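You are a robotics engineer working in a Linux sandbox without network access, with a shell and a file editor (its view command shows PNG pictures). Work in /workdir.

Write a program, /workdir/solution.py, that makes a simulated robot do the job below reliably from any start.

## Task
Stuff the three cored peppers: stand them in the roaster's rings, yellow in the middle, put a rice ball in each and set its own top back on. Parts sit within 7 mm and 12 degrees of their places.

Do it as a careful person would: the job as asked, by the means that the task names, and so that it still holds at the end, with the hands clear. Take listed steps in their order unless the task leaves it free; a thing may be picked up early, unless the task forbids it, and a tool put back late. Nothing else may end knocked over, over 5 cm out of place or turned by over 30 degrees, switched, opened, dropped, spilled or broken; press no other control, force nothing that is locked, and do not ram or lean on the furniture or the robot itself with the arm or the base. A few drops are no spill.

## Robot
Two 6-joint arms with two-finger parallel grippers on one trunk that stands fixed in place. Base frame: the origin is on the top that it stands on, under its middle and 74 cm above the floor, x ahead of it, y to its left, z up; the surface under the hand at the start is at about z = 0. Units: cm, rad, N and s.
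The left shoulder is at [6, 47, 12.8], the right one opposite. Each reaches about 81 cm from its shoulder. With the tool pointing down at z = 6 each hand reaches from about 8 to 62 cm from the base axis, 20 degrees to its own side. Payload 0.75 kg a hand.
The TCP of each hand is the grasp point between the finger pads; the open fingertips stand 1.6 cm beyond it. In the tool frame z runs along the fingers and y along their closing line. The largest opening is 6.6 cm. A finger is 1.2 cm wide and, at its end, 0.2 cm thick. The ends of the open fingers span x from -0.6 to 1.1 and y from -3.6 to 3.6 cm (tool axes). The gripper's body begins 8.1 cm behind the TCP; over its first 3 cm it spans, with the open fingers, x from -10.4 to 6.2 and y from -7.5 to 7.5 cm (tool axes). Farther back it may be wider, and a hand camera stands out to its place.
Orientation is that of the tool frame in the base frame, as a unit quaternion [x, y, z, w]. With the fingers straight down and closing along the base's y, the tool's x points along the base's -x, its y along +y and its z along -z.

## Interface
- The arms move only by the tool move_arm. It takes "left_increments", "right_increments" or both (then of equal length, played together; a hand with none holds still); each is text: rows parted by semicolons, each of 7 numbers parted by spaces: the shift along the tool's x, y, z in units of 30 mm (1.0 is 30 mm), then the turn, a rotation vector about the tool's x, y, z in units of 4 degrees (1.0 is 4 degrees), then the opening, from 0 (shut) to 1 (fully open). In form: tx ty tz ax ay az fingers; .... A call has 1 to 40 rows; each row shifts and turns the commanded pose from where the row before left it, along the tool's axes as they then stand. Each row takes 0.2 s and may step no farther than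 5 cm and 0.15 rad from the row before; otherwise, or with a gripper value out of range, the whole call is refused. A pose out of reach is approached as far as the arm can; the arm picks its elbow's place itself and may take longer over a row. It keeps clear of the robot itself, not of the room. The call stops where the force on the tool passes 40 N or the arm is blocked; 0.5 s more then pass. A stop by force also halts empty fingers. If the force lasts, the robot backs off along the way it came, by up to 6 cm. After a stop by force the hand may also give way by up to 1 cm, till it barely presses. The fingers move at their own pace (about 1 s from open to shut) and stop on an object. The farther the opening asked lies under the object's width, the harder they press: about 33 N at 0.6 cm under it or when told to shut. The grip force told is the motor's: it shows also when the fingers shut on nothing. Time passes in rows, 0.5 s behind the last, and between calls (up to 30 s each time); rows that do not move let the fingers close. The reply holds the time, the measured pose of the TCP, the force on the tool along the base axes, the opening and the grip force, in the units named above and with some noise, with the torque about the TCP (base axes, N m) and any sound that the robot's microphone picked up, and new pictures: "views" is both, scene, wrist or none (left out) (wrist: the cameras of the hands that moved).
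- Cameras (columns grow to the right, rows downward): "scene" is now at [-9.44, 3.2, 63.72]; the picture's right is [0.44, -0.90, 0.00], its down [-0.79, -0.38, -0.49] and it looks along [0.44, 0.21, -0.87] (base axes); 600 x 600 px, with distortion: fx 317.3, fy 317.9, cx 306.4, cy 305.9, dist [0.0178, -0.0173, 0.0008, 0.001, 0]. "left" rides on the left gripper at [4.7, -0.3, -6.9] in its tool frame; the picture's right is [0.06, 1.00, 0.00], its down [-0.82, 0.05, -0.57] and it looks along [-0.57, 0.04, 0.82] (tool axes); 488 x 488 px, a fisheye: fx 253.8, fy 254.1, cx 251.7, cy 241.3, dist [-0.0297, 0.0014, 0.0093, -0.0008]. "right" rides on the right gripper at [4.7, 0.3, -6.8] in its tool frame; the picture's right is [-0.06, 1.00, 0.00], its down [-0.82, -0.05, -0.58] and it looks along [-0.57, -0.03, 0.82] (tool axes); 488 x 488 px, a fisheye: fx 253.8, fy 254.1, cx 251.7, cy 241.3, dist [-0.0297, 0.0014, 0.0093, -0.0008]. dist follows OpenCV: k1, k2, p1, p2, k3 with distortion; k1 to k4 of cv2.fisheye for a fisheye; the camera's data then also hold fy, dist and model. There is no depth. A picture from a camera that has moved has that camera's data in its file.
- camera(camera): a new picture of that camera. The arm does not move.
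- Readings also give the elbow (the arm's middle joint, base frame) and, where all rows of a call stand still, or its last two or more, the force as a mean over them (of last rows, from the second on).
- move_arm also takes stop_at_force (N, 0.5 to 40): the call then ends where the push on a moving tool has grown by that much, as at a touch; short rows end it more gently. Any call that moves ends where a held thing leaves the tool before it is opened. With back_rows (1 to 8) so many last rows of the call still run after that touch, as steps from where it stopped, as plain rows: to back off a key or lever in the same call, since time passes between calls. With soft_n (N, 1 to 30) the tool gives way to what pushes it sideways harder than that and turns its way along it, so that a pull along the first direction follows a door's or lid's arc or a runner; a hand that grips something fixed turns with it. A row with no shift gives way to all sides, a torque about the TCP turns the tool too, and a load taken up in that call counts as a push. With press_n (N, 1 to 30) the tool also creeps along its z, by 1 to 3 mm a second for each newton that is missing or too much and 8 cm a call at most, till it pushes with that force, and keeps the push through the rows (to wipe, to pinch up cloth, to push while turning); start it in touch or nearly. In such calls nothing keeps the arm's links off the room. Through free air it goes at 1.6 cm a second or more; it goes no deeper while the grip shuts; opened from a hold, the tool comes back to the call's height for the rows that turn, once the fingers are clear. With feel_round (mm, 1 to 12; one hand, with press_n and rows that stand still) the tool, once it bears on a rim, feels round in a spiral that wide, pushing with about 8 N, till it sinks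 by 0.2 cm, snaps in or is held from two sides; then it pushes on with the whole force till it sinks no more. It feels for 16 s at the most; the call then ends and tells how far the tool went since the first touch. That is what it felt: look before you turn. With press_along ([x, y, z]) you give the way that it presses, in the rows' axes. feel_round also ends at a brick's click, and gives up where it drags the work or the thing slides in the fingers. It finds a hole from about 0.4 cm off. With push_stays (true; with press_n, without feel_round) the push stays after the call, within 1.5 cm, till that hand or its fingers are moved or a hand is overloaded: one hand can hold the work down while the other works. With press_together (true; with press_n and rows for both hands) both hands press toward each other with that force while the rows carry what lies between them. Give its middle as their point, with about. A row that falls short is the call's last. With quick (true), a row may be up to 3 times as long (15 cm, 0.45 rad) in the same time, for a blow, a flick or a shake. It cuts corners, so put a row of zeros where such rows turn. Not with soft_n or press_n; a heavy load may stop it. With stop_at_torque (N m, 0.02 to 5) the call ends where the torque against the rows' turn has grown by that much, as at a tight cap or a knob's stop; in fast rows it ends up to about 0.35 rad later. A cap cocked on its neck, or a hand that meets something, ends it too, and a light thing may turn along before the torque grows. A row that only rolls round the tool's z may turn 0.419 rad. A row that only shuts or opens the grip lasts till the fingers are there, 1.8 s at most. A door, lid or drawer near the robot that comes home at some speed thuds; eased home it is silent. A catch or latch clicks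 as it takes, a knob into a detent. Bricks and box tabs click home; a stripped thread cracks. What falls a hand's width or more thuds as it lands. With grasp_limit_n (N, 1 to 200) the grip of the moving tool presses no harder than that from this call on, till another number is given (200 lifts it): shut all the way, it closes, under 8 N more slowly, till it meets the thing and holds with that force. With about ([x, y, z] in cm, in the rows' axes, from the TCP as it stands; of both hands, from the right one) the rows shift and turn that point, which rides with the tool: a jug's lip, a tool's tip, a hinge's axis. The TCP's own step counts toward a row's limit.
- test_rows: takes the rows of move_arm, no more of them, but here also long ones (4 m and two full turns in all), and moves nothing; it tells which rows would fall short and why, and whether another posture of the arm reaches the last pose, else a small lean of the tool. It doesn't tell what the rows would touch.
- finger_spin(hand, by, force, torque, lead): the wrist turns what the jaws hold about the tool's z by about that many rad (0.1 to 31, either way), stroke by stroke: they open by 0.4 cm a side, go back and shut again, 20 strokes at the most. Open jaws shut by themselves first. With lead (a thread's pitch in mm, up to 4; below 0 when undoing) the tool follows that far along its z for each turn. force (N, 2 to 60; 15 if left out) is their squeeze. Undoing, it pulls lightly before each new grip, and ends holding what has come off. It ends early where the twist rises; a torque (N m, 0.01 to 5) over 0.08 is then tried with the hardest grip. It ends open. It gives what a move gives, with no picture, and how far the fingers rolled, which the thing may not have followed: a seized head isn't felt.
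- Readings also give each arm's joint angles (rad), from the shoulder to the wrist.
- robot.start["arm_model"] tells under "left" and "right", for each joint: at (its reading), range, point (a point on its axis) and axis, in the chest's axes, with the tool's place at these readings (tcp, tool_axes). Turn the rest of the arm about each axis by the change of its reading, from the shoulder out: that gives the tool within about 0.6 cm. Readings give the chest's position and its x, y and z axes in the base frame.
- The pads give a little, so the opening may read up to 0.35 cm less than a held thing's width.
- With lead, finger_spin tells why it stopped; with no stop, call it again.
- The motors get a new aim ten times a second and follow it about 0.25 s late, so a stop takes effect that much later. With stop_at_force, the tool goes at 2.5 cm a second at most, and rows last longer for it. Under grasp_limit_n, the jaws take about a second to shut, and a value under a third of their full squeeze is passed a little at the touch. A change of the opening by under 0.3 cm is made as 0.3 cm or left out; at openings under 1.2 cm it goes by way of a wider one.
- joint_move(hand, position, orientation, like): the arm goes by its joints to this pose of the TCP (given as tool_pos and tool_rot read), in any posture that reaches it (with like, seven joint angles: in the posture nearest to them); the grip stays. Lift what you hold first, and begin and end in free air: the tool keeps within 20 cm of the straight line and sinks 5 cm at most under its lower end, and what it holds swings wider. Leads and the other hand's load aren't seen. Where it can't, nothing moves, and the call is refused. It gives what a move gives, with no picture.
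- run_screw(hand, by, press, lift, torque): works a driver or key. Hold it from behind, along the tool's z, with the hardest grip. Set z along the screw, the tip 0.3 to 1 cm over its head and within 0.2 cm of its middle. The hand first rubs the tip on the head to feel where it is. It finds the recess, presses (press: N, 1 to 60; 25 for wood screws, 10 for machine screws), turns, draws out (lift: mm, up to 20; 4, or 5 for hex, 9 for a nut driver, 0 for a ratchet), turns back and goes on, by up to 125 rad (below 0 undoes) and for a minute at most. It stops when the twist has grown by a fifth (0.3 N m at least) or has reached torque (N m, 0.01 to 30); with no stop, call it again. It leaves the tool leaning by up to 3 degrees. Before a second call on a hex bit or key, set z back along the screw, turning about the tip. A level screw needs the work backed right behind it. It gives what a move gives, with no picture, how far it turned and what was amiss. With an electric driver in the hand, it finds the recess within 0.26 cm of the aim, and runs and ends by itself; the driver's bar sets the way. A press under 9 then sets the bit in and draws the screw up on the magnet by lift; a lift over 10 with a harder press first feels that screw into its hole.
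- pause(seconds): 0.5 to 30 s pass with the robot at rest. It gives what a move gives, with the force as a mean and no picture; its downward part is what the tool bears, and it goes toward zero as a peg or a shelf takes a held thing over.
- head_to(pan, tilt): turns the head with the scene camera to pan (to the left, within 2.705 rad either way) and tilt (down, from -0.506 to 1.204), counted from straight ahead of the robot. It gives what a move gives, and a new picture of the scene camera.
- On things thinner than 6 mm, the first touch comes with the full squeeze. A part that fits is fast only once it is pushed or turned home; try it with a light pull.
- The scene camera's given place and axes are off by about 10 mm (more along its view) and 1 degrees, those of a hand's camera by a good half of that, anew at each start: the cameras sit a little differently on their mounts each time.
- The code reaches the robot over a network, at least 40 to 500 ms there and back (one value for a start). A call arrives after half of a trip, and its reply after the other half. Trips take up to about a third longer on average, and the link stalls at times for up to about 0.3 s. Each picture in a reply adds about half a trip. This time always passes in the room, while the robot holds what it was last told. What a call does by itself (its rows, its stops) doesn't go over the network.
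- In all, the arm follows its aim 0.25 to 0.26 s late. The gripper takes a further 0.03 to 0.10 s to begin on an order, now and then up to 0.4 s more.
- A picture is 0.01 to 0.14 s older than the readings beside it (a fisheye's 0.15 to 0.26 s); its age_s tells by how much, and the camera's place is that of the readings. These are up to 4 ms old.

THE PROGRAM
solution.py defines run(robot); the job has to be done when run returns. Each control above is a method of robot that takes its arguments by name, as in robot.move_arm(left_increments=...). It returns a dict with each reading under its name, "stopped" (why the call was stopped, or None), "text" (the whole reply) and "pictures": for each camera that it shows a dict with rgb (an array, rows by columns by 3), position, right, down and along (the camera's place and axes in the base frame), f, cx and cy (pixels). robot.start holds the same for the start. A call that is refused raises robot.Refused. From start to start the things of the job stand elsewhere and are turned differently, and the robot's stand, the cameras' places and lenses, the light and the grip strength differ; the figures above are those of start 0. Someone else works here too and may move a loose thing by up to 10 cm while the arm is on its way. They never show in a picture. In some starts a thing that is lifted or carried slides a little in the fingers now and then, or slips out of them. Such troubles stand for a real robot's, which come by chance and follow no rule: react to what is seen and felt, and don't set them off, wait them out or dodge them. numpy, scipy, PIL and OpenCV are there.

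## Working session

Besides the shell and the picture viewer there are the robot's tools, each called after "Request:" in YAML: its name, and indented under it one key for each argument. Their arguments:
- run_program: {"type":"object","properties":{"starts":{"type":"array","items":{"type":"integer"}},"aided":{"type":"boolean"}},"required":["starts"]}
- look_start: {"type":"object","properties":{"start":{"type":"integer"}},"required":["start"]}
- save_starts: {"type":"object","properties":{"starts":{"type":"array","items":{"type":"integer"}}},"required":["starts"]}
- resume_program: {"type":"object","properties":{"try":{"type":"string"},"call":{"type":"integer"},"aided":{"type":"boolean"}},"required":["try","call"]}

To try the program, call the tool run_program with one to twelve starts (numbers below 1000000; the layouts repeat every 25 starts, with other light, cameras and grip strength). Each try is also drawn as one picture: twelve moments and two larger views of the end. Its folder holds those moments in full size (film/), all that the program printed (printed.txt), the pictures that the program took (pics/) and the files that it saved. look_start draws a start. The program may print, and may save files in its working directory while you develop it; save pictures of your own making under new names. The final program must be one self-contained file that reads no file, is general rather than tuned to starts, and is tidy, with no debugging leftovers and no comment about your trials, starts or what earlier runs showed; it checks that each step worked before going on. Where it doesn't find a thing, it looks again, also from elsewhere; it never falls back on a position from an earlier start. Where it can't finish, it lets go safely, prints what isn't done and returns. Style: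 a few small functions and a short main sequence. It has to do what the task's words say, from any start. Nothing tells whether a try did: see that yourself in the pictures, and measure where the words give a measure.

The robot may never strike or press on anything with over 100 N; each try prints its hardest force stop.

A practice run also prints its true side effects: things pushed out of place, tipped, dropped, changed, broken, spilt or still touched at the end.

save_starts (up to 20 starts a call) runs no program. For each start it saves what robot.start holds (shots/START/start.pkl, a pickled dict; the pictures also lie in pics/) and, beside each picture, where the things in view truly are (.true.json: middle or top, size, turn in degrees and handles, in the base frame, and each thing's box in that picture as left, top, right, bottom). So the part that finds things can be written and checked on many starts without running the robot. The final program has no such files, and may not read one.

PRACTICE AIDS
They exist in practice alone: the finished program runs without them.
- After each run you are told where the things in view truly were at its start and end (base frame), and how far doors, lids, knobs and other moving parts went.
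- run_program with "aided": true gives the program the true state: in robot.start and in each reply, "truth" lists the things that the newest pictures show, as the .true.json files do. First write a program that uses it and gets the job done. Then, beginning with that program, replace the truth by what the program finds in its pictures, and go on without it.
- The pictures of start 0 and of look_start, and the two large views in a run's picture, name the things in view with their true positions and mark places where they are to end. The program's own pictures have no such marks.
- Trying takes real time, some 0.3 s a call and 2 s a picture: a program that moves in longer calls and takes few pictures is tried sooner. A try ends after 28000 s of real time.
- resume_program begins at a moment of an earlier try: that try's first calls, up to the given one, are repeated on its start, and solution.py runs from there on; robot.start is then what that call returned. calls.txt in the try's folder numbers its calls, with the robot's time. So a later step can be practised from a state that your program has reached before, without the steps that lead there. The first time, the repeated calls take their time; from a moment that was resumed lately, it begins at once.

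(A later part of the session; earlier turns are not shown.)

View /workdir/dev/sc0.png

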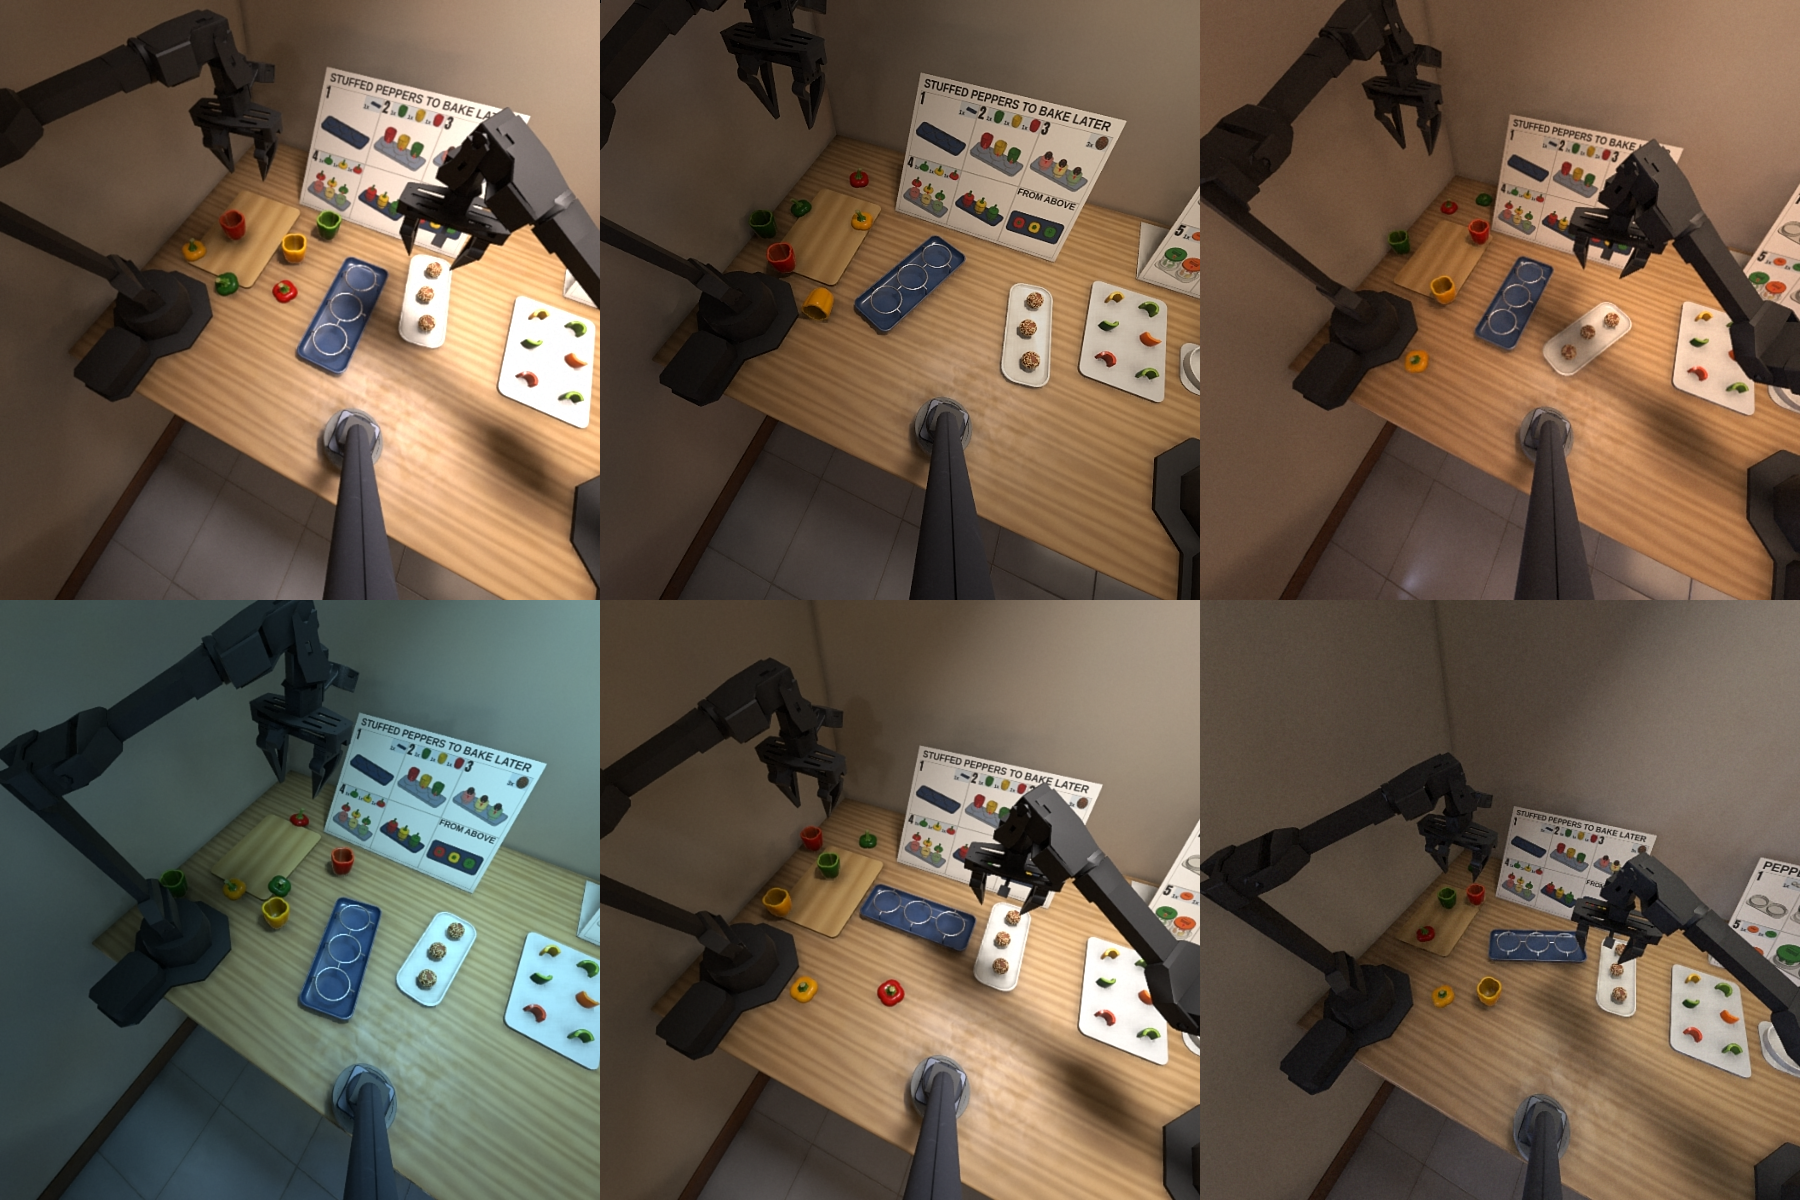

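View /workdir/dev/sc6.png

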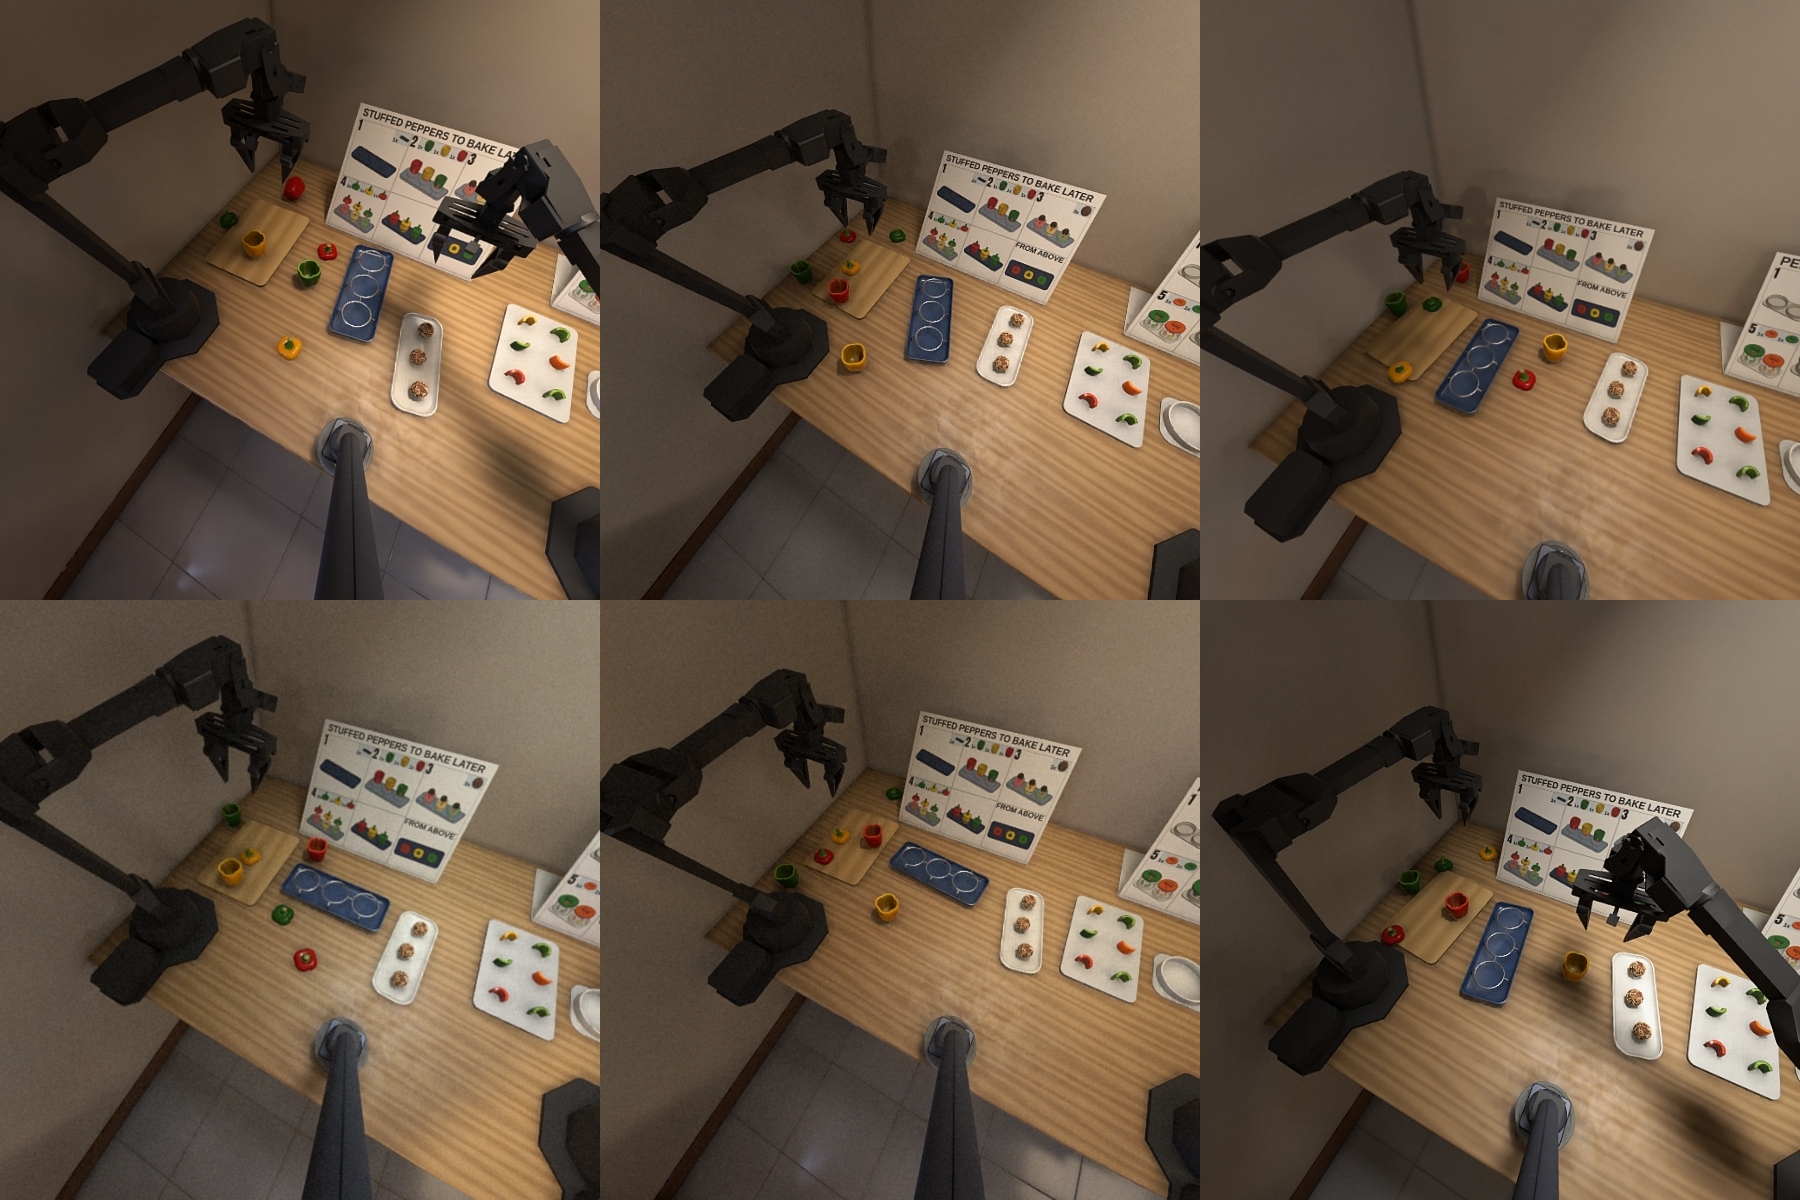

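```bash
cd /workdir; cat > dev/lay.py <<'E'
import json,pickle,numpy as np
for i in range(27):
    T={}
    d=pickle.load(open(f'shots/{i}/start.pkl','rb'))
    for c in ['scene','left','right']:
        for t in json.load(open(f'shots/{i}/pics/000_{c}.true.json'))['things']:
            T[(t['name'],tuple(t['centre']))]=t
    sh={'pepper roaster':'RO','cored red pepper':'Pr','cored yellow pepper':'Py','cored green pepper':'Pg','red pepper top':'Tr','yellow pepper top':'Ty','green pepper top':'Tg','rice ball':'b','bamboo chopping board':'BD'}
    s=[]
    for (n,c),t in sorted(T.items()):
        if n in sh: s.append(f"{sh[n]}({c[0]:.0f},{c[1]:.0f},{t['foot_top_z'][0]:.1f}"+(f" y{t['yaw']:.0f}" if n in('pepper roaster',) else '')+(f" T{t['tilt']}" if t['tilt'] else '')+')')
    print(i,' '.join(s))
    if i<3: print('    ',sorted(set((n,tuple(t['size'])) for (n,c),t in T.items())))
E
python3 dev/lay.py
```

```text
0 BD(33,42,0.0) Pg(42,24,0.0) Pr(32,44,1.0) Py(32,28,0.0) Tg(18,38,-0.2 T15) RO(24,11,0.0 y180) Tr(23,26,0.0) b(28,-6,0.5) b(35,-3,0.5) b(42,-3,0.5) Ty(23,50,1.0)
     [('bamboo chopping board', (18.5, 27.0, 1.0)), ('cored green pepper', (5.4, 5.4, 5.5)), ('cored red pepper', (5.4, 5.4, 5.5)), ('cored yellow pepper', (5.4, 5.5, 5.5)), ('green pepper top', (5.3, 5.3, 3.9)), ('green pepper wedge', (3.4, 1.5, 2.6)), ('leaflet', (42.0, 19.3, 26.5)), ('oblong plate', (9.5, 23.5, 1.1)), ('pepper roaster', (27.5, 10.8, 3.3)), ('red pepper top', (5.3, 5.3, 3.9)), ('red pepper wedge', (3.4, 1.5, 2.6)), ('rice ball', (3.4, 3.4, 3.6)), ('yellow pepper top', (5.3, 5.3, 3.9)), ('yellow pepper wedge', (3.4, 1.5, 2.6))]
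1 Pg(27,56,0.0) Pr(20,46,1.0) Py(14,33,-1.4 T81) Tg(37,53,-0.2 T15) RO(28,17,0.0 y158) Tr(54,44,0.0) b(19,-12,0.5) b(26,-10,0.5) b(32,-10,0.5) Ty(39,36,1.0)
     [('cored green pepper', (5.4, 5.4, 5.5)), ('cored red pepper', (5.4, 5.4, 5.5)), ('cored yellow pepper', (5.4, 5.5, 5.5)), ('freezer caddy', (22.6, 11.2, 2.2)), ('green pepper top', (5.3, 5.3, 3.9)), ('green pepper wedge', (3.4, 1.5, 2.6)), ('leaflet', (42.0, 19.3, 26.5)), ('orange pepper wedge', (3.4, 1.5, 2.7)), ('pepper roaster', (27.5, 10.8, 3.3)), ('red pepper top', (5.3, 5.3, 3.9)), ('rice ball', (3.4, 3.4, 3.6)), ('small white chopping board', (16.0, 24.0, 1.0)), ('yellow pepper top', (5.3, 5.3, 3.9))]
2 BD(33,42,0.0) Pg(31,56,0.0) Pr(43,36,1.0) Py(21,35,1.0) Tg(60,43,0.0) RO(27,18,0.0 y178) Tr(52,52,0.0) b(18,1,0.5) b(25,-2,0.5) b(30,-6,0.5) Ty(3,32,0.0)
     [('bamboo chopping board', (18.5, 27.0, 1.0)), ('cored green pepper', (5.4, 5.4, 5.5)), ('cored red pepper', (5.4, 5.4, 5.5)), ('cored yellow pepper', (5.4, 5.5, 5.5)), ('green pepper top', (5.3, 5.3, 3.9)), ('green pepper wedge', (3.4, 1.5, 2.6)), ('leaflet', (42.0, 19.3, 26.5)), ('oblong plate', (9.5, 23.5, 1.1)), ('pepper roaster', (27.5, 10.8, 3.3)), ('red pepper top', (5.3, 5.3, 3.9)), ('red pepper wedge', (3.4, 1.5, 2.6)), ('rice ball', (3.4, 3.4, 3.6)), ('yellow pepper top', (5.3, 5.3, 3.9)), ('yellow pepper wedge', (3.4, 1.5, 2.6))]
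3 Pg(16,58,0.0) Pr(43,28,0.0) Py(22,33,0.0) Tg(30,37,0.0 T20) RO(22,16,0.0 y-168) Tr(54,47,-0.2 T13) b(26,-2,0.5) b(33,-1,0.5) b(40,-3,0.5) Ty(23,47,0.0 T15)
4 BD(33,42,0.0) Pg(37,44,1.0) Pr(44,55,0.0) Py(21,49,1.0) Tg(53,42,0.0) RO(33,18,0.0 y-90) Tr(13,15,0.0) b(27,-4,0.5) b(34,-3,0.5) b(41,-4,0.5) Ty(6,33,0.0)
5 BD(38,46,0.0) Pg(43,47,1.0) Pr(48,39,1.0) Py(20,20,0.0) Tg(65,49,0.0) RO(39,15,0.0 y-68) Tr(29,47,1.0) b(33,-9,0.5) b(40,-8,0.5) b(47,-8,0.5) Ty(15,31,0.0)
6 BD(37,43,0.0) Pg(31,24,0.0) Pr(56,43,-1.4 T81) Py(32,41,1.0) Tg(38,54,-0.2 T11) RO(35,11,0.0 y-170) Tr(42,24,0.0) b(17,-9,0.5) b(24,-6,0.5) b(31,-6,0.5) Ty(13,20,0.0)
7 BD(35,44,0.0) Pg(25,59,0.0) Pr(24,44,1.0) Py(11,29,0.0) Tg(56,45,0.0) RO(32,20,0.0 y-157) Tr(47,59,0.0) b(28,-1,0.5) b(35,-0,0.5) b(42,-1,0.5) Ty(35,49,1.0)
8 BD(36,49,0.0) Pg(40,60,-0.3 T9) Pr(60,50,0.0) Py(42,13,0.0) Tg(45,52,1.0) RO(33,29,0.0 y0) Tr(33,18,0.0) b(31,-3,0.5) b(38,-3,0.5) b(45,-5,0.5) Ty(22,46,1.0)
9 BD(33,42,0.0) Pg(43,55,0.0) Pr(42,26,0.0) Py(24,42,1.0) Tg(21,25,0.0) RO(32,16,0.0 y-90) Tr(13,14,0.0) b(18,-6,0.5) b(25,-6,0.5) b(32,-7,0.5) Ty(33,42,1.0)
10 BD(38,47,0.0) Pg(18,55,0.0) Pr(41,41,1.0) Py(22,26,0.0) Tg(65,48,0.0) RO(39,20,0.0 y-96) Tr(30,52,1.0) b(26,-8,0.5) b(33,-6,0.5) b(40,-5,0.5) Ty(38,52,1.0)
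11 BD(31,42,0.0) Pg(35,53,0.0) Pr(32,37,1.0) Py(29,4,0.0) Tg(46,51,-0.2 T12) RO(27,22,0.0 y9) Tr(19,48,1.0) b(22,-12,0.5) b(28,-10,0.5) b(35,-9,0.5) Ty(57,41,0.0)
12 Pg(58,60,0.0) Pr(48,68,0.0) Py(20,43,0.0) Tg(40,53,1.0) RO(36,28,0.0 y-12) Tr(19,57,1.0) b(21,9,0.5) b(27,7,0.5) b(33,2,0.5) Ty(41,43,0.0)
13 BD(33,42,0.0) Pg(26,57,0.0) Pr(52,45,0.0) Py(11,17,0.0) Tg(43,26,0.0) RO(31,16,0.0 y-89) Tr(18,34,-0.1 T16) b(14,-11,0.5) b(21,-8,0.5) b(28,-7,0.5) Ty(34,38,1.0)
14 BD(34,49,0.0) Pg(45,42,1.0) Pr(30,62,-0.5 T82) Py(46,24,0.0) Tg(46,54,1.0) RO(25,19,0.0 y-6) Tr(19,45,0.0 T14) b(26,-7,0.5) b(33,-5,0.5) b(40,-5,0.5) Ty(19,33,0.0)
15 Pg(23,33,0.0) Pr(58,49,0.0) Py(36,40,1.0) Tg(28,45,1.0) RO(33,14,0.0 y16) Tr(20,56,0.0) b(29,-7,0.5) b(36,-5,0.5) b(43,-4,0.5) Ty(37,50,1.0)
16 BD(32,51,0.0) Pg(8,62,0.0) Pr(40,31,0.0) Py(36,17,0.0) Tg(41,55,1.0) RO(16,20,0.0 y16) Tr(16,57,-0.1 T12) b(20,-0,0.5) b(27,2,0.5) b(34,2,0.5) Ty(22,44,1.0)
17 BD(38,42,0.0) Pg(30,55,0.0) Pr(66,41,0.0) Py(24,7,0.0) Tg(42,46,1.0) RO(40,15,0.0 y-74) Tr(23,46,-0.2 T17) b(22,-8,0.5) b(28,-9,0.5) b(35,-12,0.5) Ty(19,33,0.0)
18 Pg(29,55,0.0) Pr(12,28,0.0) Py(44,57,-1.4 T81) Tg(38,26,0.0) RO(31,10,0.0 y5) Tr(25,38,1.0) b(20,-8,0.5) b(27,-6,0.5) b(34,-5,0.5) Ty(28,22,0.0)
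19 Pg(58,54,-1.4 T81) Pr(47,43,1.0) Py(20,47,0.0) Tg(42,22,0.0) RO(23,21,0.0 y-122) Tr(24,59,-0.1 T12) b(27,-3,0.5) b(33,-5,0.5) b(39,-9,0.5) Ty(42,51,1.0)
20 BD(37,43,0.0) Pg(28,56,-0.5 T23) Pr(19,18,0.0) Py(24,28,0.0) Tg(47,13,0.0) RO(36,17,0.0 y-89) Tr(48,50,1.0) b(28,-5,0.5) b(35,-7,0.5) b(40,-11,0.5) Ty(21,47,0.0 T12)
21 BD(33,42,0.0) Pg(17,23,0.0) Pr(8,26,0.0) Py(34,39,1.0) Tg(42,17,0.0) RO(29,16,0.0 y-98) Tr(19,51,-0.2 T16) b(21,-14,0.5) b(27,-10,0.5) b(34,-9,0.5) Ty(37,48,1.0)
22 BD(33,42,0.0) Pg(25,56,0.0) Pr(23,38,1.0) Py(10,19,0.0) Tg(53,46,0.0) RO(34,16,0.0 y90) Tr(43,38,1.0) b(28,-9,0.5) b(35,-7,0.5) b(42,-8,0.5) Ty(14,33,0.0)
23 BD(33,42,0.0) Pg(43,56,0.0) Pr(7,30,0.0) Py(32,48,1.0) Tg(35,25,0.0) RO(16,22,0.0 y-175) Tr(30,39,1.0) b(20,-14,0.5) b(26,-9,0.5) b(32,-6,0.5) Ty(58,44,0.0)
24 BD(37,46,0.0) Pg(43,23,0.0) Pr(14,27,0.0) Py(2,29,0.0) Tg(38,39,1.0) RO(32,16,0.0 y-89) Tr(25,53,1.0) b(19,-8,0.5) b(26,-9,0.5) b(32,-13,0.5) Ty(37,51,1.0)
25 BD(33,42,0.0) Pg(42,24,0.0) Pr(32,44,1.0) Py(32,28,0.0) Tg(18,38,-0.2 T15) RO(24,11,0.0 y180) Tr(23,26,0.0) b(28,-6,0.5) b(35,-3,0.5) b(42,-3,0.5) Ty(23,50,1.0)
26 BD(33,42,0.0) Pg(27,56,0.0) Pr(20,46,1.0) Py(14,33,-1.4 T81) Tg(37,53,-0.2 T15) RO(28,17,0.0 y158) Tr(54,44,0.0) b(19,-12,0.5) b(26,-10,0.5) b(32,-10,0.5) Ty(39,36,1.0)
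```

```bash
cd /workdir; cat > dev/crop.py <<'E'
import cv2, numpy as np
a=cv2.imread('shots/1/pics/000_scene.png')[60:270,290:540]
b=cv2.imread('shots/0/pics/000_right.png')[250:488,210:488][::-1,::-1]
a=cv2.resize(a,None,fx=3.5,fy=3.5,interpolation=cv2.INTER_CUBIC);b=cv2.resize(b,None,fx=3.1,fy=3.1,interpolation=cv2.INTER_CUBIC)
h=min(a.shape[0],b.shape[0])
cv2.imwrite('dev/t.png',np.hstack([cv2.convertScaleAbs(a[:h],alpha=1.5),b[:h]]))
ims=[cv2.imread(f'shots/{i}/pics/000_left.png') for i in [0,1,3,6,14,18,19,20]]
cv2.imwrite('dev/t2.png',np.vstack([np.hstack(ims[:4]),np.hstack(ims[4:])]))
E
python3 dev/crop.py
```

```text
(no output)
```

View /workdir/dev/t.png

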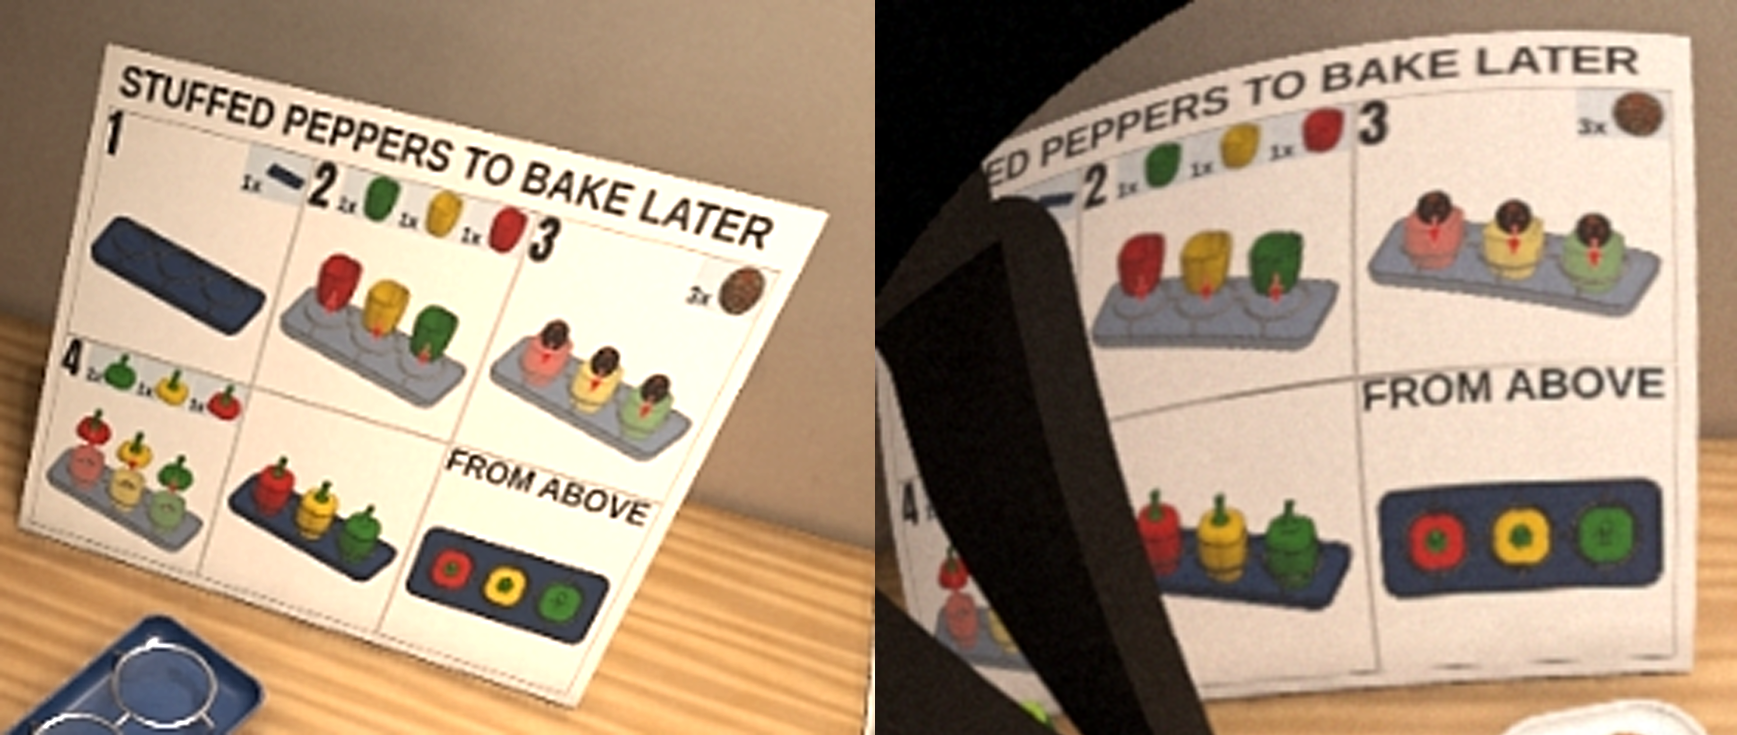

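View /workdir/dev/t2.png

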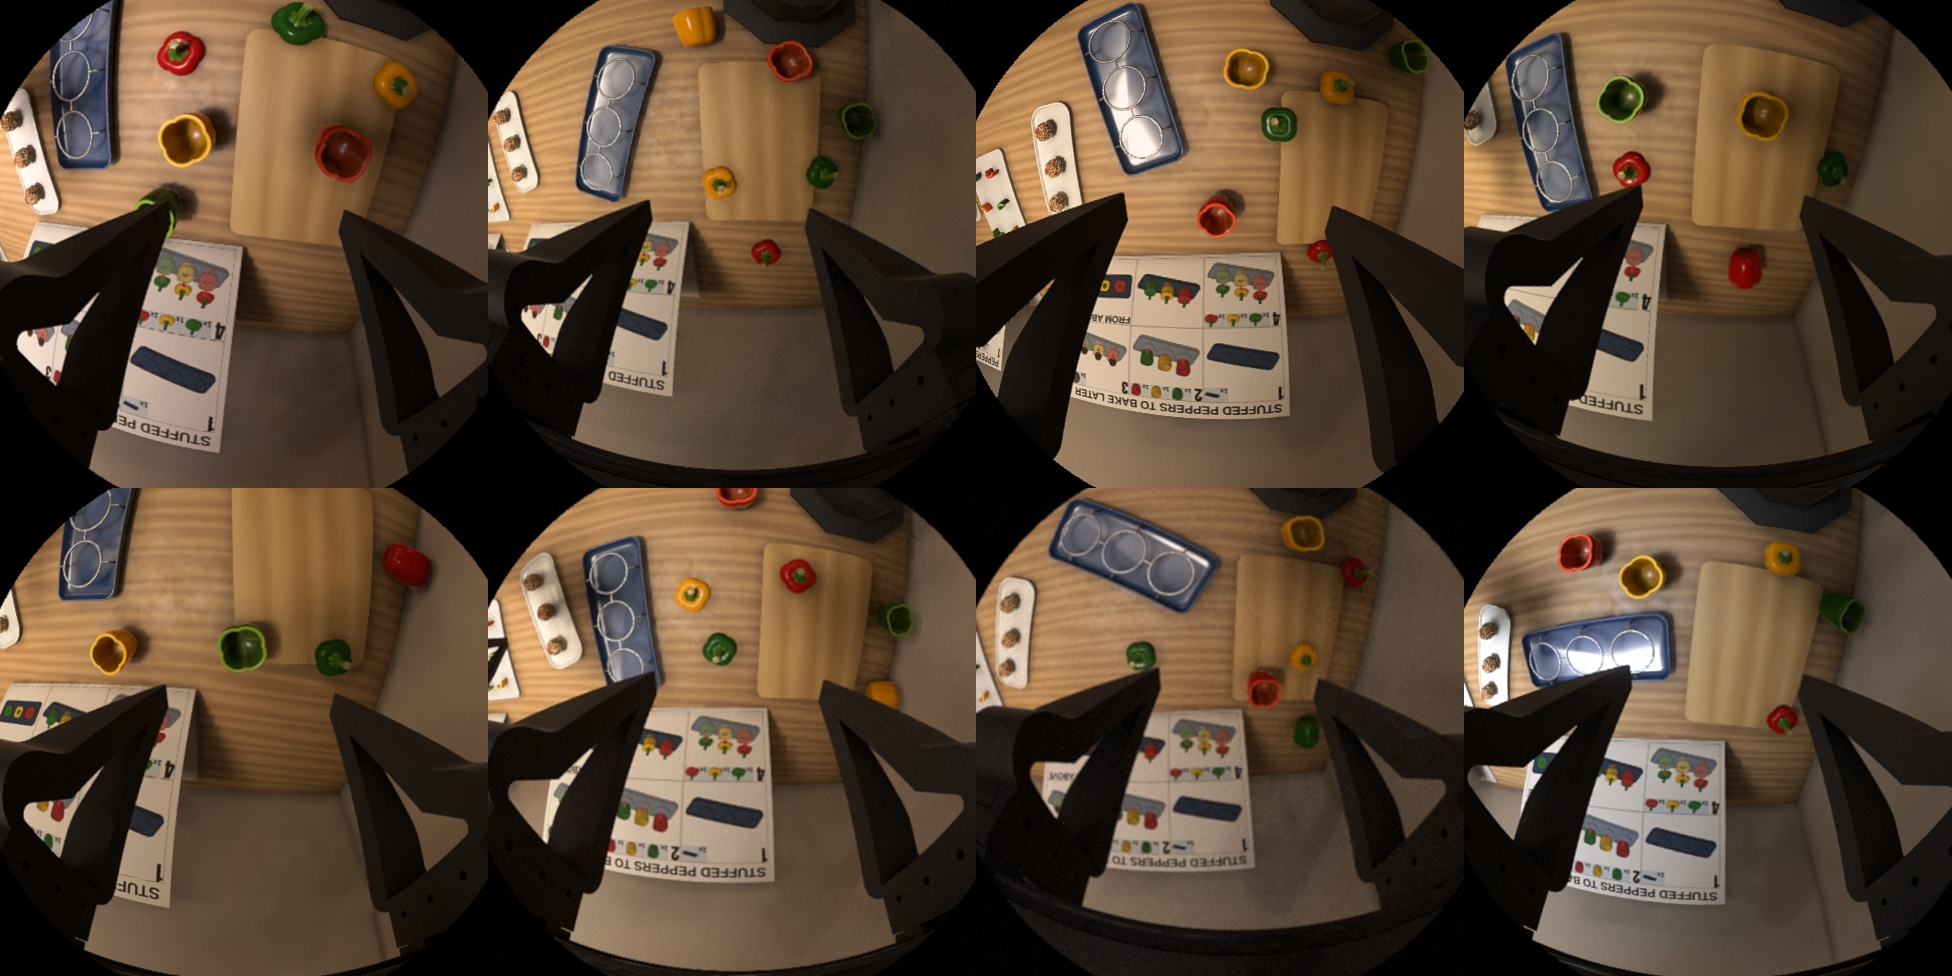

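Request:
look_start:
  start: 1

```text
time: 0.0
left_tool_pos: [30.8, 39.44, 32.77]
left_tool_rot: [0.001, 1.0, 0.002, -0.004]
left_ft_force: [-0.6, -0.4, -0.6]
left_wrist_torque: [-0.03, -0.04, -0.02]
left_grip_width: 6.61
left_gripper_force: 0.0
left_joint angles: [0.295, -0.272, 0.0, 1.524, 0.0, 1.902, 0.293]
left_elbow: [3.82, 47.7, 43.29]
right_tool_pos: [39.52, -47.02, 20.29]
right_tool_rot: [0.0, 1.0, 0.001, -0.008]
right_ft_force: [-1.2, -0.5, 0.2]
right_wrist_torque: [0.02, 0.02, -0.01]
right_grip_width: 6.61
right_gripper_force: 0.1
right_joint angles: [-0.002, -0.065, 0.0, 1.731, 0.002, 1.492, -0.003]
right_elbow: [9.98, -46.99, 43.07]
chest position: [-0.01, -0.0, 12.81]
chest axes: [[1.0, 0.0, 0.0], [0.0, 1.0, 0.0], [0.0, 0.0, 1.0]]
head pan, tilt: [0.415, 1.068]
pictures: runs/003_start1/pics/000_scene.png, runs/003_start1/pics/000_right.png, runs/003_start1/pics/000_left.png
```

View /workdir/runs/003_start1/pics/000_scene.png

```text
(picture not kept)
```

```bash
cd /workdir; ls -R runs | head -20; cat > dev/lay2.py <<'E'
import json,pickle,numpy as np
for i in range(40):
    d=pickle.load(open(f'shots/{i}/start.pkl','rb'))
    p=d['pictures']
    out=[]
    for h in ['left','right']:
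        from scipy.spatial.transform import Rotation as R
        Rt=R.from_quat(d[h+'_tool_rot']).as_matrix(); c=p[h]
        out.append((np.round(Rt.T@(c['position']-d[h+'_tool_pos']),1).tolist(),np.round(Rt.T@c['along'],2).tolist(),c['f'],c['rgb'].shape[:2],c['model']))
    print(i,d['left_tool_pos'],d['right_tool_pos'],np.round(p['scene']['position'],0),p['scene']['f'],p['scene']['rgb'].shape,d['head pan, tilt'],out[0], d['arm_model']['left']['point'][1],d['chest position'])
E
python3 dev/lay2.py
```

```text
runs:
003_start1

runs/003_start1:
pics

runs/003_start1/pics:
000_left.json
000_left.png
000_right.json
000_right.png
000_scene.json
000_scene.png
0 [31.48, 36.59, 23.71] [28.9, 0.23, 20.91] [-9.  3. 64.] 317.3 (600, 600, 3) [0.454, 1.063] ([4.8, -0.2, -6.7], [-0.57, 0.03, 0.82], 253.8, (488, 488), 'fisheye') [6.0, 47.0, 0.0] [0.01, 0.01, 12.8]
1 [30.8, 39.44, 32.77] [39.52, -47.02, 20.29] [-9.  3. 64.] 317.0 (600, 600, 3) [0.415, 1.068] ([4.6, -0.2, -6.7], [-0.57, 0.04, 0.82], 253.8, (488, 488), 'fisheye') [6.0, 47.0, 0.0] [-0.01, -0.0, 12.81]
2 [36.61, 44.26, 30.84] [28.91, 1.05, 20.91] [-9.  3. 64.] 277.0 (600, 600, 3) [0.435, 1.031] ([4.7, -0.2, -6.8], [-0.58, 0.03, 0.82], 253.8, (488, 488), 'fisheye') [6.0, 47.0, 0.0] [0.0, -0.0, 12.8]
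3 [28.97, 30.24, 33.45] [39.58, -46.94, 20.36] [-9.  4. 65.] 322.8 (600, 600, 3) [0.562, 0.948] ([4.8, -0.2, -6.8], [-0.57, 0.04, 0.82], 253.8, (488, 488), 'fisheye') [6.0, 47.0, 0.0] [-0.0, -0.01, 12.81]
4 [29.92, 38.45, 29.47] [28.92, 0.56, 20.79] [-8.  3. 65.] 315.6 (600, 600, 3) [0.403, 0.93] ([4.8, -0.4, -6.7], [-0.57, 0.03, 0.82], 253.8, (488, 488), 'fisheye') [6.0, 47.0, 0.0] [0.01, 0.0, 12.8]
5 [28.94, 30.28, 31.03] [28.84, -1.0, 20.86] [-8.  4. 66.] 277.0 (600, 600, 3) [0.415, 0.808] ([4.7, -0.2, -6.8], [-0.57, 0.04, 0.82], 253.8, (488, 488), 'fisheye') [6.0, 47.0, 0.0] [-0.01, 0.01, 12.8]
6 [33.45, 35.13, 27.08] [35.14, -3.73, 20.9] [-9.  4. 64.] 305.7 (600, 600, 3) [0.49, 1.038] ([4.8, -0.3, -6.7], [-0.57, 0.03, 0.82], 253.8, (488, 488), 'fisheye') [6.0, 47.0, 0.0] [0.02, 0.0, 12.81]
7 [31.44, 40.1, 23.77] [39.5, -46.92, 20.32] [-9.  4. 65.] 281.1 (600, 600, 3) [0.522, 0.93] ([4.7, -0.4, -6.7], [-0.57, 0.03, 0.82], 253.8, (488, 488), 'fisheye') [6.0, 47.0, 0.0] [0.01, -0.01, 12.82]
8 [33.5, 39.18, 23.75] [39.54, -46.98, 20.32] [-8.  4. 66.] 312.7 (600, 600, 3) [0.414, 0.778] ([4.8, -0.2, -6.7], [-0.58, 0.04, 0.82], 253.8, (488, 488), 'fisheye') [6.0, 47.0, 0.0] [0.0, 0.0, 12.8]
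9 [31.8, 38.73, 27.17] [39.56, -46.93, 20.34] [-9.  3. 64.] 288.1 (600, 600, 3) [0.473, 1.028] ([4.7, -0.2, -6.8], [-0.57, 0.03, 0.82], 253.8, (488, 488), 'fisheye') [6.0, 47.0, 0.0] [0.01, 0.01, 12.81]
10 [33.44, 48.38, 23.48] [39.6, -46.95, 22.92] [-9.  3. 64.] 287.3 (600, 600, 3) [0.469, 1.021] ([4.7, -0.2, -6.7], [-0.58, 0.03, 0.82], 253.8, (488, 488), 'fisheye') [6.0, 47.0, 0.0] [0.0, -0.0, 12.8]
11 [41.76, 40.79, 24.54] [28.87, 0.55, 20.92] [-7.  4. 64.] 316.3 (600, 600, 3) [0.436, 0.878] ([4.7, -0.4, -6.8], [-0.57, 0.03, 0.82], 253.8, (488, 488), 'fisheye') [6.0, 47.0, 0.0] [-0.02, -0.0, 12.79]
12 [31.63, 32.9, 24.74] [39.55, -47.09, 20.34] [-11.   4.  64.] 276.0 (600, 600, 3) [0.689, 1.091] ([4.8, -0.3, -6.7], [-0.57, 0.04, 0.82], 253.8, (488, 488), 'fisheye') [6.0, 47.0, 0.0] [-0.01, -0.01, 12.8]
13 [29.24, 30.0, 32.55] [28.9, 0.79, 20.8] [-10.   2.  63.] 278.7 (600, 600, 3) [0.374, 1.119] ([4.8, -0.2, -6.8], [-0.57, 0.04, 0.82], 253.8, (488, 488), 'fisheye') [6.0, 47.0, 0.0] [-0.01, 0.02, 12.81]
14 [41.94, 42.0, 27.12] [28.91, 1.06, 20.88] [-9.  3. 64.] 284.8 (600, 600, 3) [0.407, 1.051] ([4.8, -0.2, -6.8], [-0.57, 0.03, 0.82], 253.8, (488, 488), 'fisheye') [6.0, 47.0, 0.0] [-0.01, -0.0, 12.81]
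15 [27.84, 31.27, 33.73] [39.54, -46.94, 20.32] [-8.  4. 65.] 305.4 (600, 600, 3) [0.463, 0.885] ([4.8, -0.3, -6.7], [-0.57, 0.03, 0.82], 253.8, (488, 488), 'fisheye') [6.0, 47.0, 0.0] [-0.0, 0.01, 12.8]
16 [32.67, 47.56, 23.42] [39.57, -47.06, 20.36] [-11.   4.  63.] 278.3 (600, 600, 3) [0.689, 1.1] ([4.7, -0.4, -6.7], [-0.57, 0.03, 0.82], 253.8, (488, 488), 'fisheye') [6.0, 47.0, 0.0] [-0.0, -0.0, 12.79]
17 [42.26, 31.14, 20.97] [28.88, -1.12, 20.77] [-9.  3. 64.] 297.7 (600, 600, 3) [0.457, 0.986] ([4.7, -0.4, -6.7], [-0.57, 0.04, 0.82], 253.8, (488, 488), 'fisheye') [6.0, 47.0, 0.0] [0.0, -0.01, 12.79]
18 [30.53, 28.57, 33.91] [28.83, -1.82, 20.9] [-9.  3. 64.] 300.7 (600, 600, 3) [0.422, 0.977] ([4.8, -0.2, -6.7], [-0.57, 0.03, 0.82], 253.8, (488, 488), 'fisheye') [6.0, 47.0, 0.0] [-0.0, -0.02, 12.82]
19 [30.06, 33.86, 34.18] [39.53, -47.06, 20.31] [-9.  4. 64.] 283.9 (600, 600, 3) [0.541, 0.983] ([4.7, -0.4, -6.7], [-0.57, 0.03, 0.82], 253.8, (488, 488), 'fisheye') [6.0, 47.0, 0.0] [-0.03, 0.01, 12.78]
20 [28.46, 36.73, 31.06] [28.86, -0.37, 20.78] [-8.  3. 65.] 302.6 (600, 600, 3) [0.403, 0.873] ([4.6, -0.3, -6.7], [-0.57, 0.04, 0.82], 253.8, (488, 488), 'fisheye') [6.0, 47.0, 0.0] [0.0, -0.0, 12.82]
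21 [33.33, 43.99, 24.66] [28.88, 1.29, 21.04] [-9.  4. 64.] 277.7 (600, 600, 3) [0.476, 0.976] ([4.7, -0.4, -6.8], [-0.57, 0.03, 0.82], 253.8, (488, 488), 'fisheye') [6.0, 47.0, 0.0] [-0.01, 0.01, 12.79]
22 [33.91, 32.49, 25.49] [28.85, -0.76, 20.85] [-9.  4. 64.] 278.6 (600, 600, 3) [0.485, 1.011] ([4.8, -0.4, -6.7], [-0.57, 0.04, 0.82], 253.8, (488, 488), 'fisheye') [6.0, 47.0, 0.0] [0.0, -0.0, 12.8]
23 [35.21, 46.97, 24.91] [39.55, -46.97, 20.31] [-8.  3. 65.] 275.1 (600, 600, 3) [0.374, 0.948] ([4.7, -0.2, -6.7], [-0.57, 0.04, 0.82], 253.8, (488, 488), 'fisheye') [6.0, 47.0, 0.0] [-0.01, 0.0, 12.8]
24 [36.31, 38.16, 23.54] [39.56, -46.95, 20.35] [-10.   3.  64.] 288.2 (600, 600, 3) [0.454, 1.079] ([4.6, -0.2, -6.8], [-0.57, 0.03, 0.82], 253.8, (488, 488), 'fisheye') [6.0, 47.0, 0.0] [0.03, 0.01, 12.81]
25 [31.64, 42.92, 27.58] [39.56, -46.98, 20.35] [-10.   4.  64.] 281.8 (600, 600, 3) [0.59, 1.002] ([4.6, -0.3, -6.7], [-0.57, 0.04, 0.82], 253.8, (488, 488), 'fisheye') [6.0, 47.0, 0.0] [0.0, 0.02, 12.8]
26 [30.3, 38.72, 26.98] [39.67, -47.02, 26.37] [-9.  3. 64.] 278.7 (600, 600, 3) [0.365, 1.045] ([4.8, -0.2, -6.8], [-0.57, 0.04, 0.82], 253.8, (488, 488), 'fisheye') [6.0, 47.0, 0.0] [-0.0, -0.0, 12.81]
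27 [31.14, 44.69, 30.59] [39.53, -46.91, 20.39] [-8.  3. 64.] 277.8 (600, 600, 3) [0.326, 0.965] ([4.6, -0.3, -6.7], [-0.57, 0.03, 0.82], 253.8, (488, 488), 'fisheye') [6.0, 47.0, 0.0] [-0.0, -0.01, 12.8]
28 [34.66, 44.2, 24.59] [39.63, -46.96, 24.0] [-10.   4.  64.] 317.6 (600, 600, 3) [0.59, 1.035] ([4.8, -0.4, -6.7], [-0.58, 0.04, 0.82], 253.8, (488, 488), 'fisheye') [6.0, 47.0, 0.0] [-0.0, -0.0, 12.82]
29 [28.5, 30.66, 33.62] [39.54, -46.97, 20.32] [-9.  4. 64.] 280.2 (600, 600, 3) [0.456, 0.977] ([4.6, -0.3, -6.7], [-0.57, 0.04, 0.82], 253.8, (488, 488), 'fisheye') [6.0, 47.0, 0.0] [-0.01, -0.01, 12.8]
30 [28.36, 21.19, 31.16] [35.05, -4.08, 20.87] [-8.  3. 65.] 329.4 (600, 600, 3) [0.412, 0.894] ([4.6, -0.2, -6.8], [-0.57, 0.03, 0.82], 253.8, (488, 488), 'fisheye') [6.0, 47.0, 0.0] [0.01, -0.0, 12.8]
31 [29.63, 36.06, 33.24] [28.91, 1.08, 20.91] [-9.  3. 64.] 320.8 (600, 600, 3) [0.386, 1.04] ([4.6, -0.3, -6.8], [-0.58, 0.03, 0.82], 253.8, (488, 488), 'fisheye') [6.0, 47.0, 0.0] [-0.01, -0.0, 12.81]
32 [35.89, 38.11, 25.34] [39.52, -46.93, 20.34] [-8.  4. 65.] 327.8 (600, 600, 3) [0.527, 0.871] ([4.7, -0.3, -6.8], [-0.57, 0.04, 0.82], 253.8, (488, 488), 'fisheye') [6.0, 47.0, 0.0] [-0.01, 0.0, 12.79]
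33 [32.61, 47.66, 27.03] [39.57, -46.96, 20.32] [-8.  4. 65.] 281.4 (600, 600, 3) [0.456, 0.857] ([4.8, -0.2, -6.7], [-0.57, 0.03, 0.82], 253.8, (488, 488), 'fisheye') [6.0, 47.0, 0.0] [-0.0, 0.0, 12.81]
34 [34.6, 46.41, 25.12] [39.57, -46.93, 20.34] [-9.  3. 65.] 279.3 (600, 600, 3) [0.426, 0.958] ([4.5, -0.3, -6.4], [-0.57, 0.03, 0.82], 253.8, (488, 488), 'fisheye') [6.0, 47.0, 0.0] [-0.0, 0.01, 12.78]
35 [27.78, 31.3, 33.93] [39.51, -46.97, 20.29] [-10.   4.  64.] 282.1 (600, 600, 3) [0.599, 1.066] ([4.7, -0.4, -6.8], [-0.57, 0.04, 0.82], 253.8, (488, 488), 'fisheye') [6.0, 47.0, 0.0] [-0.0, 0.02, 12.78]
36 [39.28, 32.06, 25.09] [35.2, -2.58, 20.94] [-8.  4. 65.] 328.1 (600, 600, 3) [0.431, 0.915] ([4.6, -0.2, -6.7], [-0.57, 0.04, 0.82], 253.8, (488, 488), 'fisheye') [6.0, 47.0, 0.0] [0.0, -0.0, 12.8]
37 [33.85, 38.97, 24.46] [39.55, -47.11, 20.34] [-10.   5.  64.] 304.8 (600, 600, 3) [0.653, 0.976] ([4.6, -0.2, -6.7], [-0.57, 0.03, 0.82], 253.8, (488, 488), 'fisheye') [6.0, 47.0, 0.0] [-0.0, -0.01, 12.82]
38 [36.96, 44.5, 30.62] [39.57, -47.01, 20.34] [-9.  3. 64.] 275.5 (600, 600, 3) [0.436, 0.969] ([4.7, -0.2, -6.7], [-0.57, 0.03, 0.82], 253.8, (488, 488), 'fisheye') [6.0, 47.0, 0.0] [0.01, -0.02, 12.8]
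39 [36.82, 33.94, 26.81] [28.86, 1.17, 20.85] [-9.  4. 65.] 281.8 (600, 600, 3) [0.497, 0.962] ([4.8, -0.4, -6.7], [-0.57, 0.04, 0.82], 253.8, (488, 488), 'fisheye') [6.0, 47.0, 0.0] [0.0, -0.0, 12.79]
```

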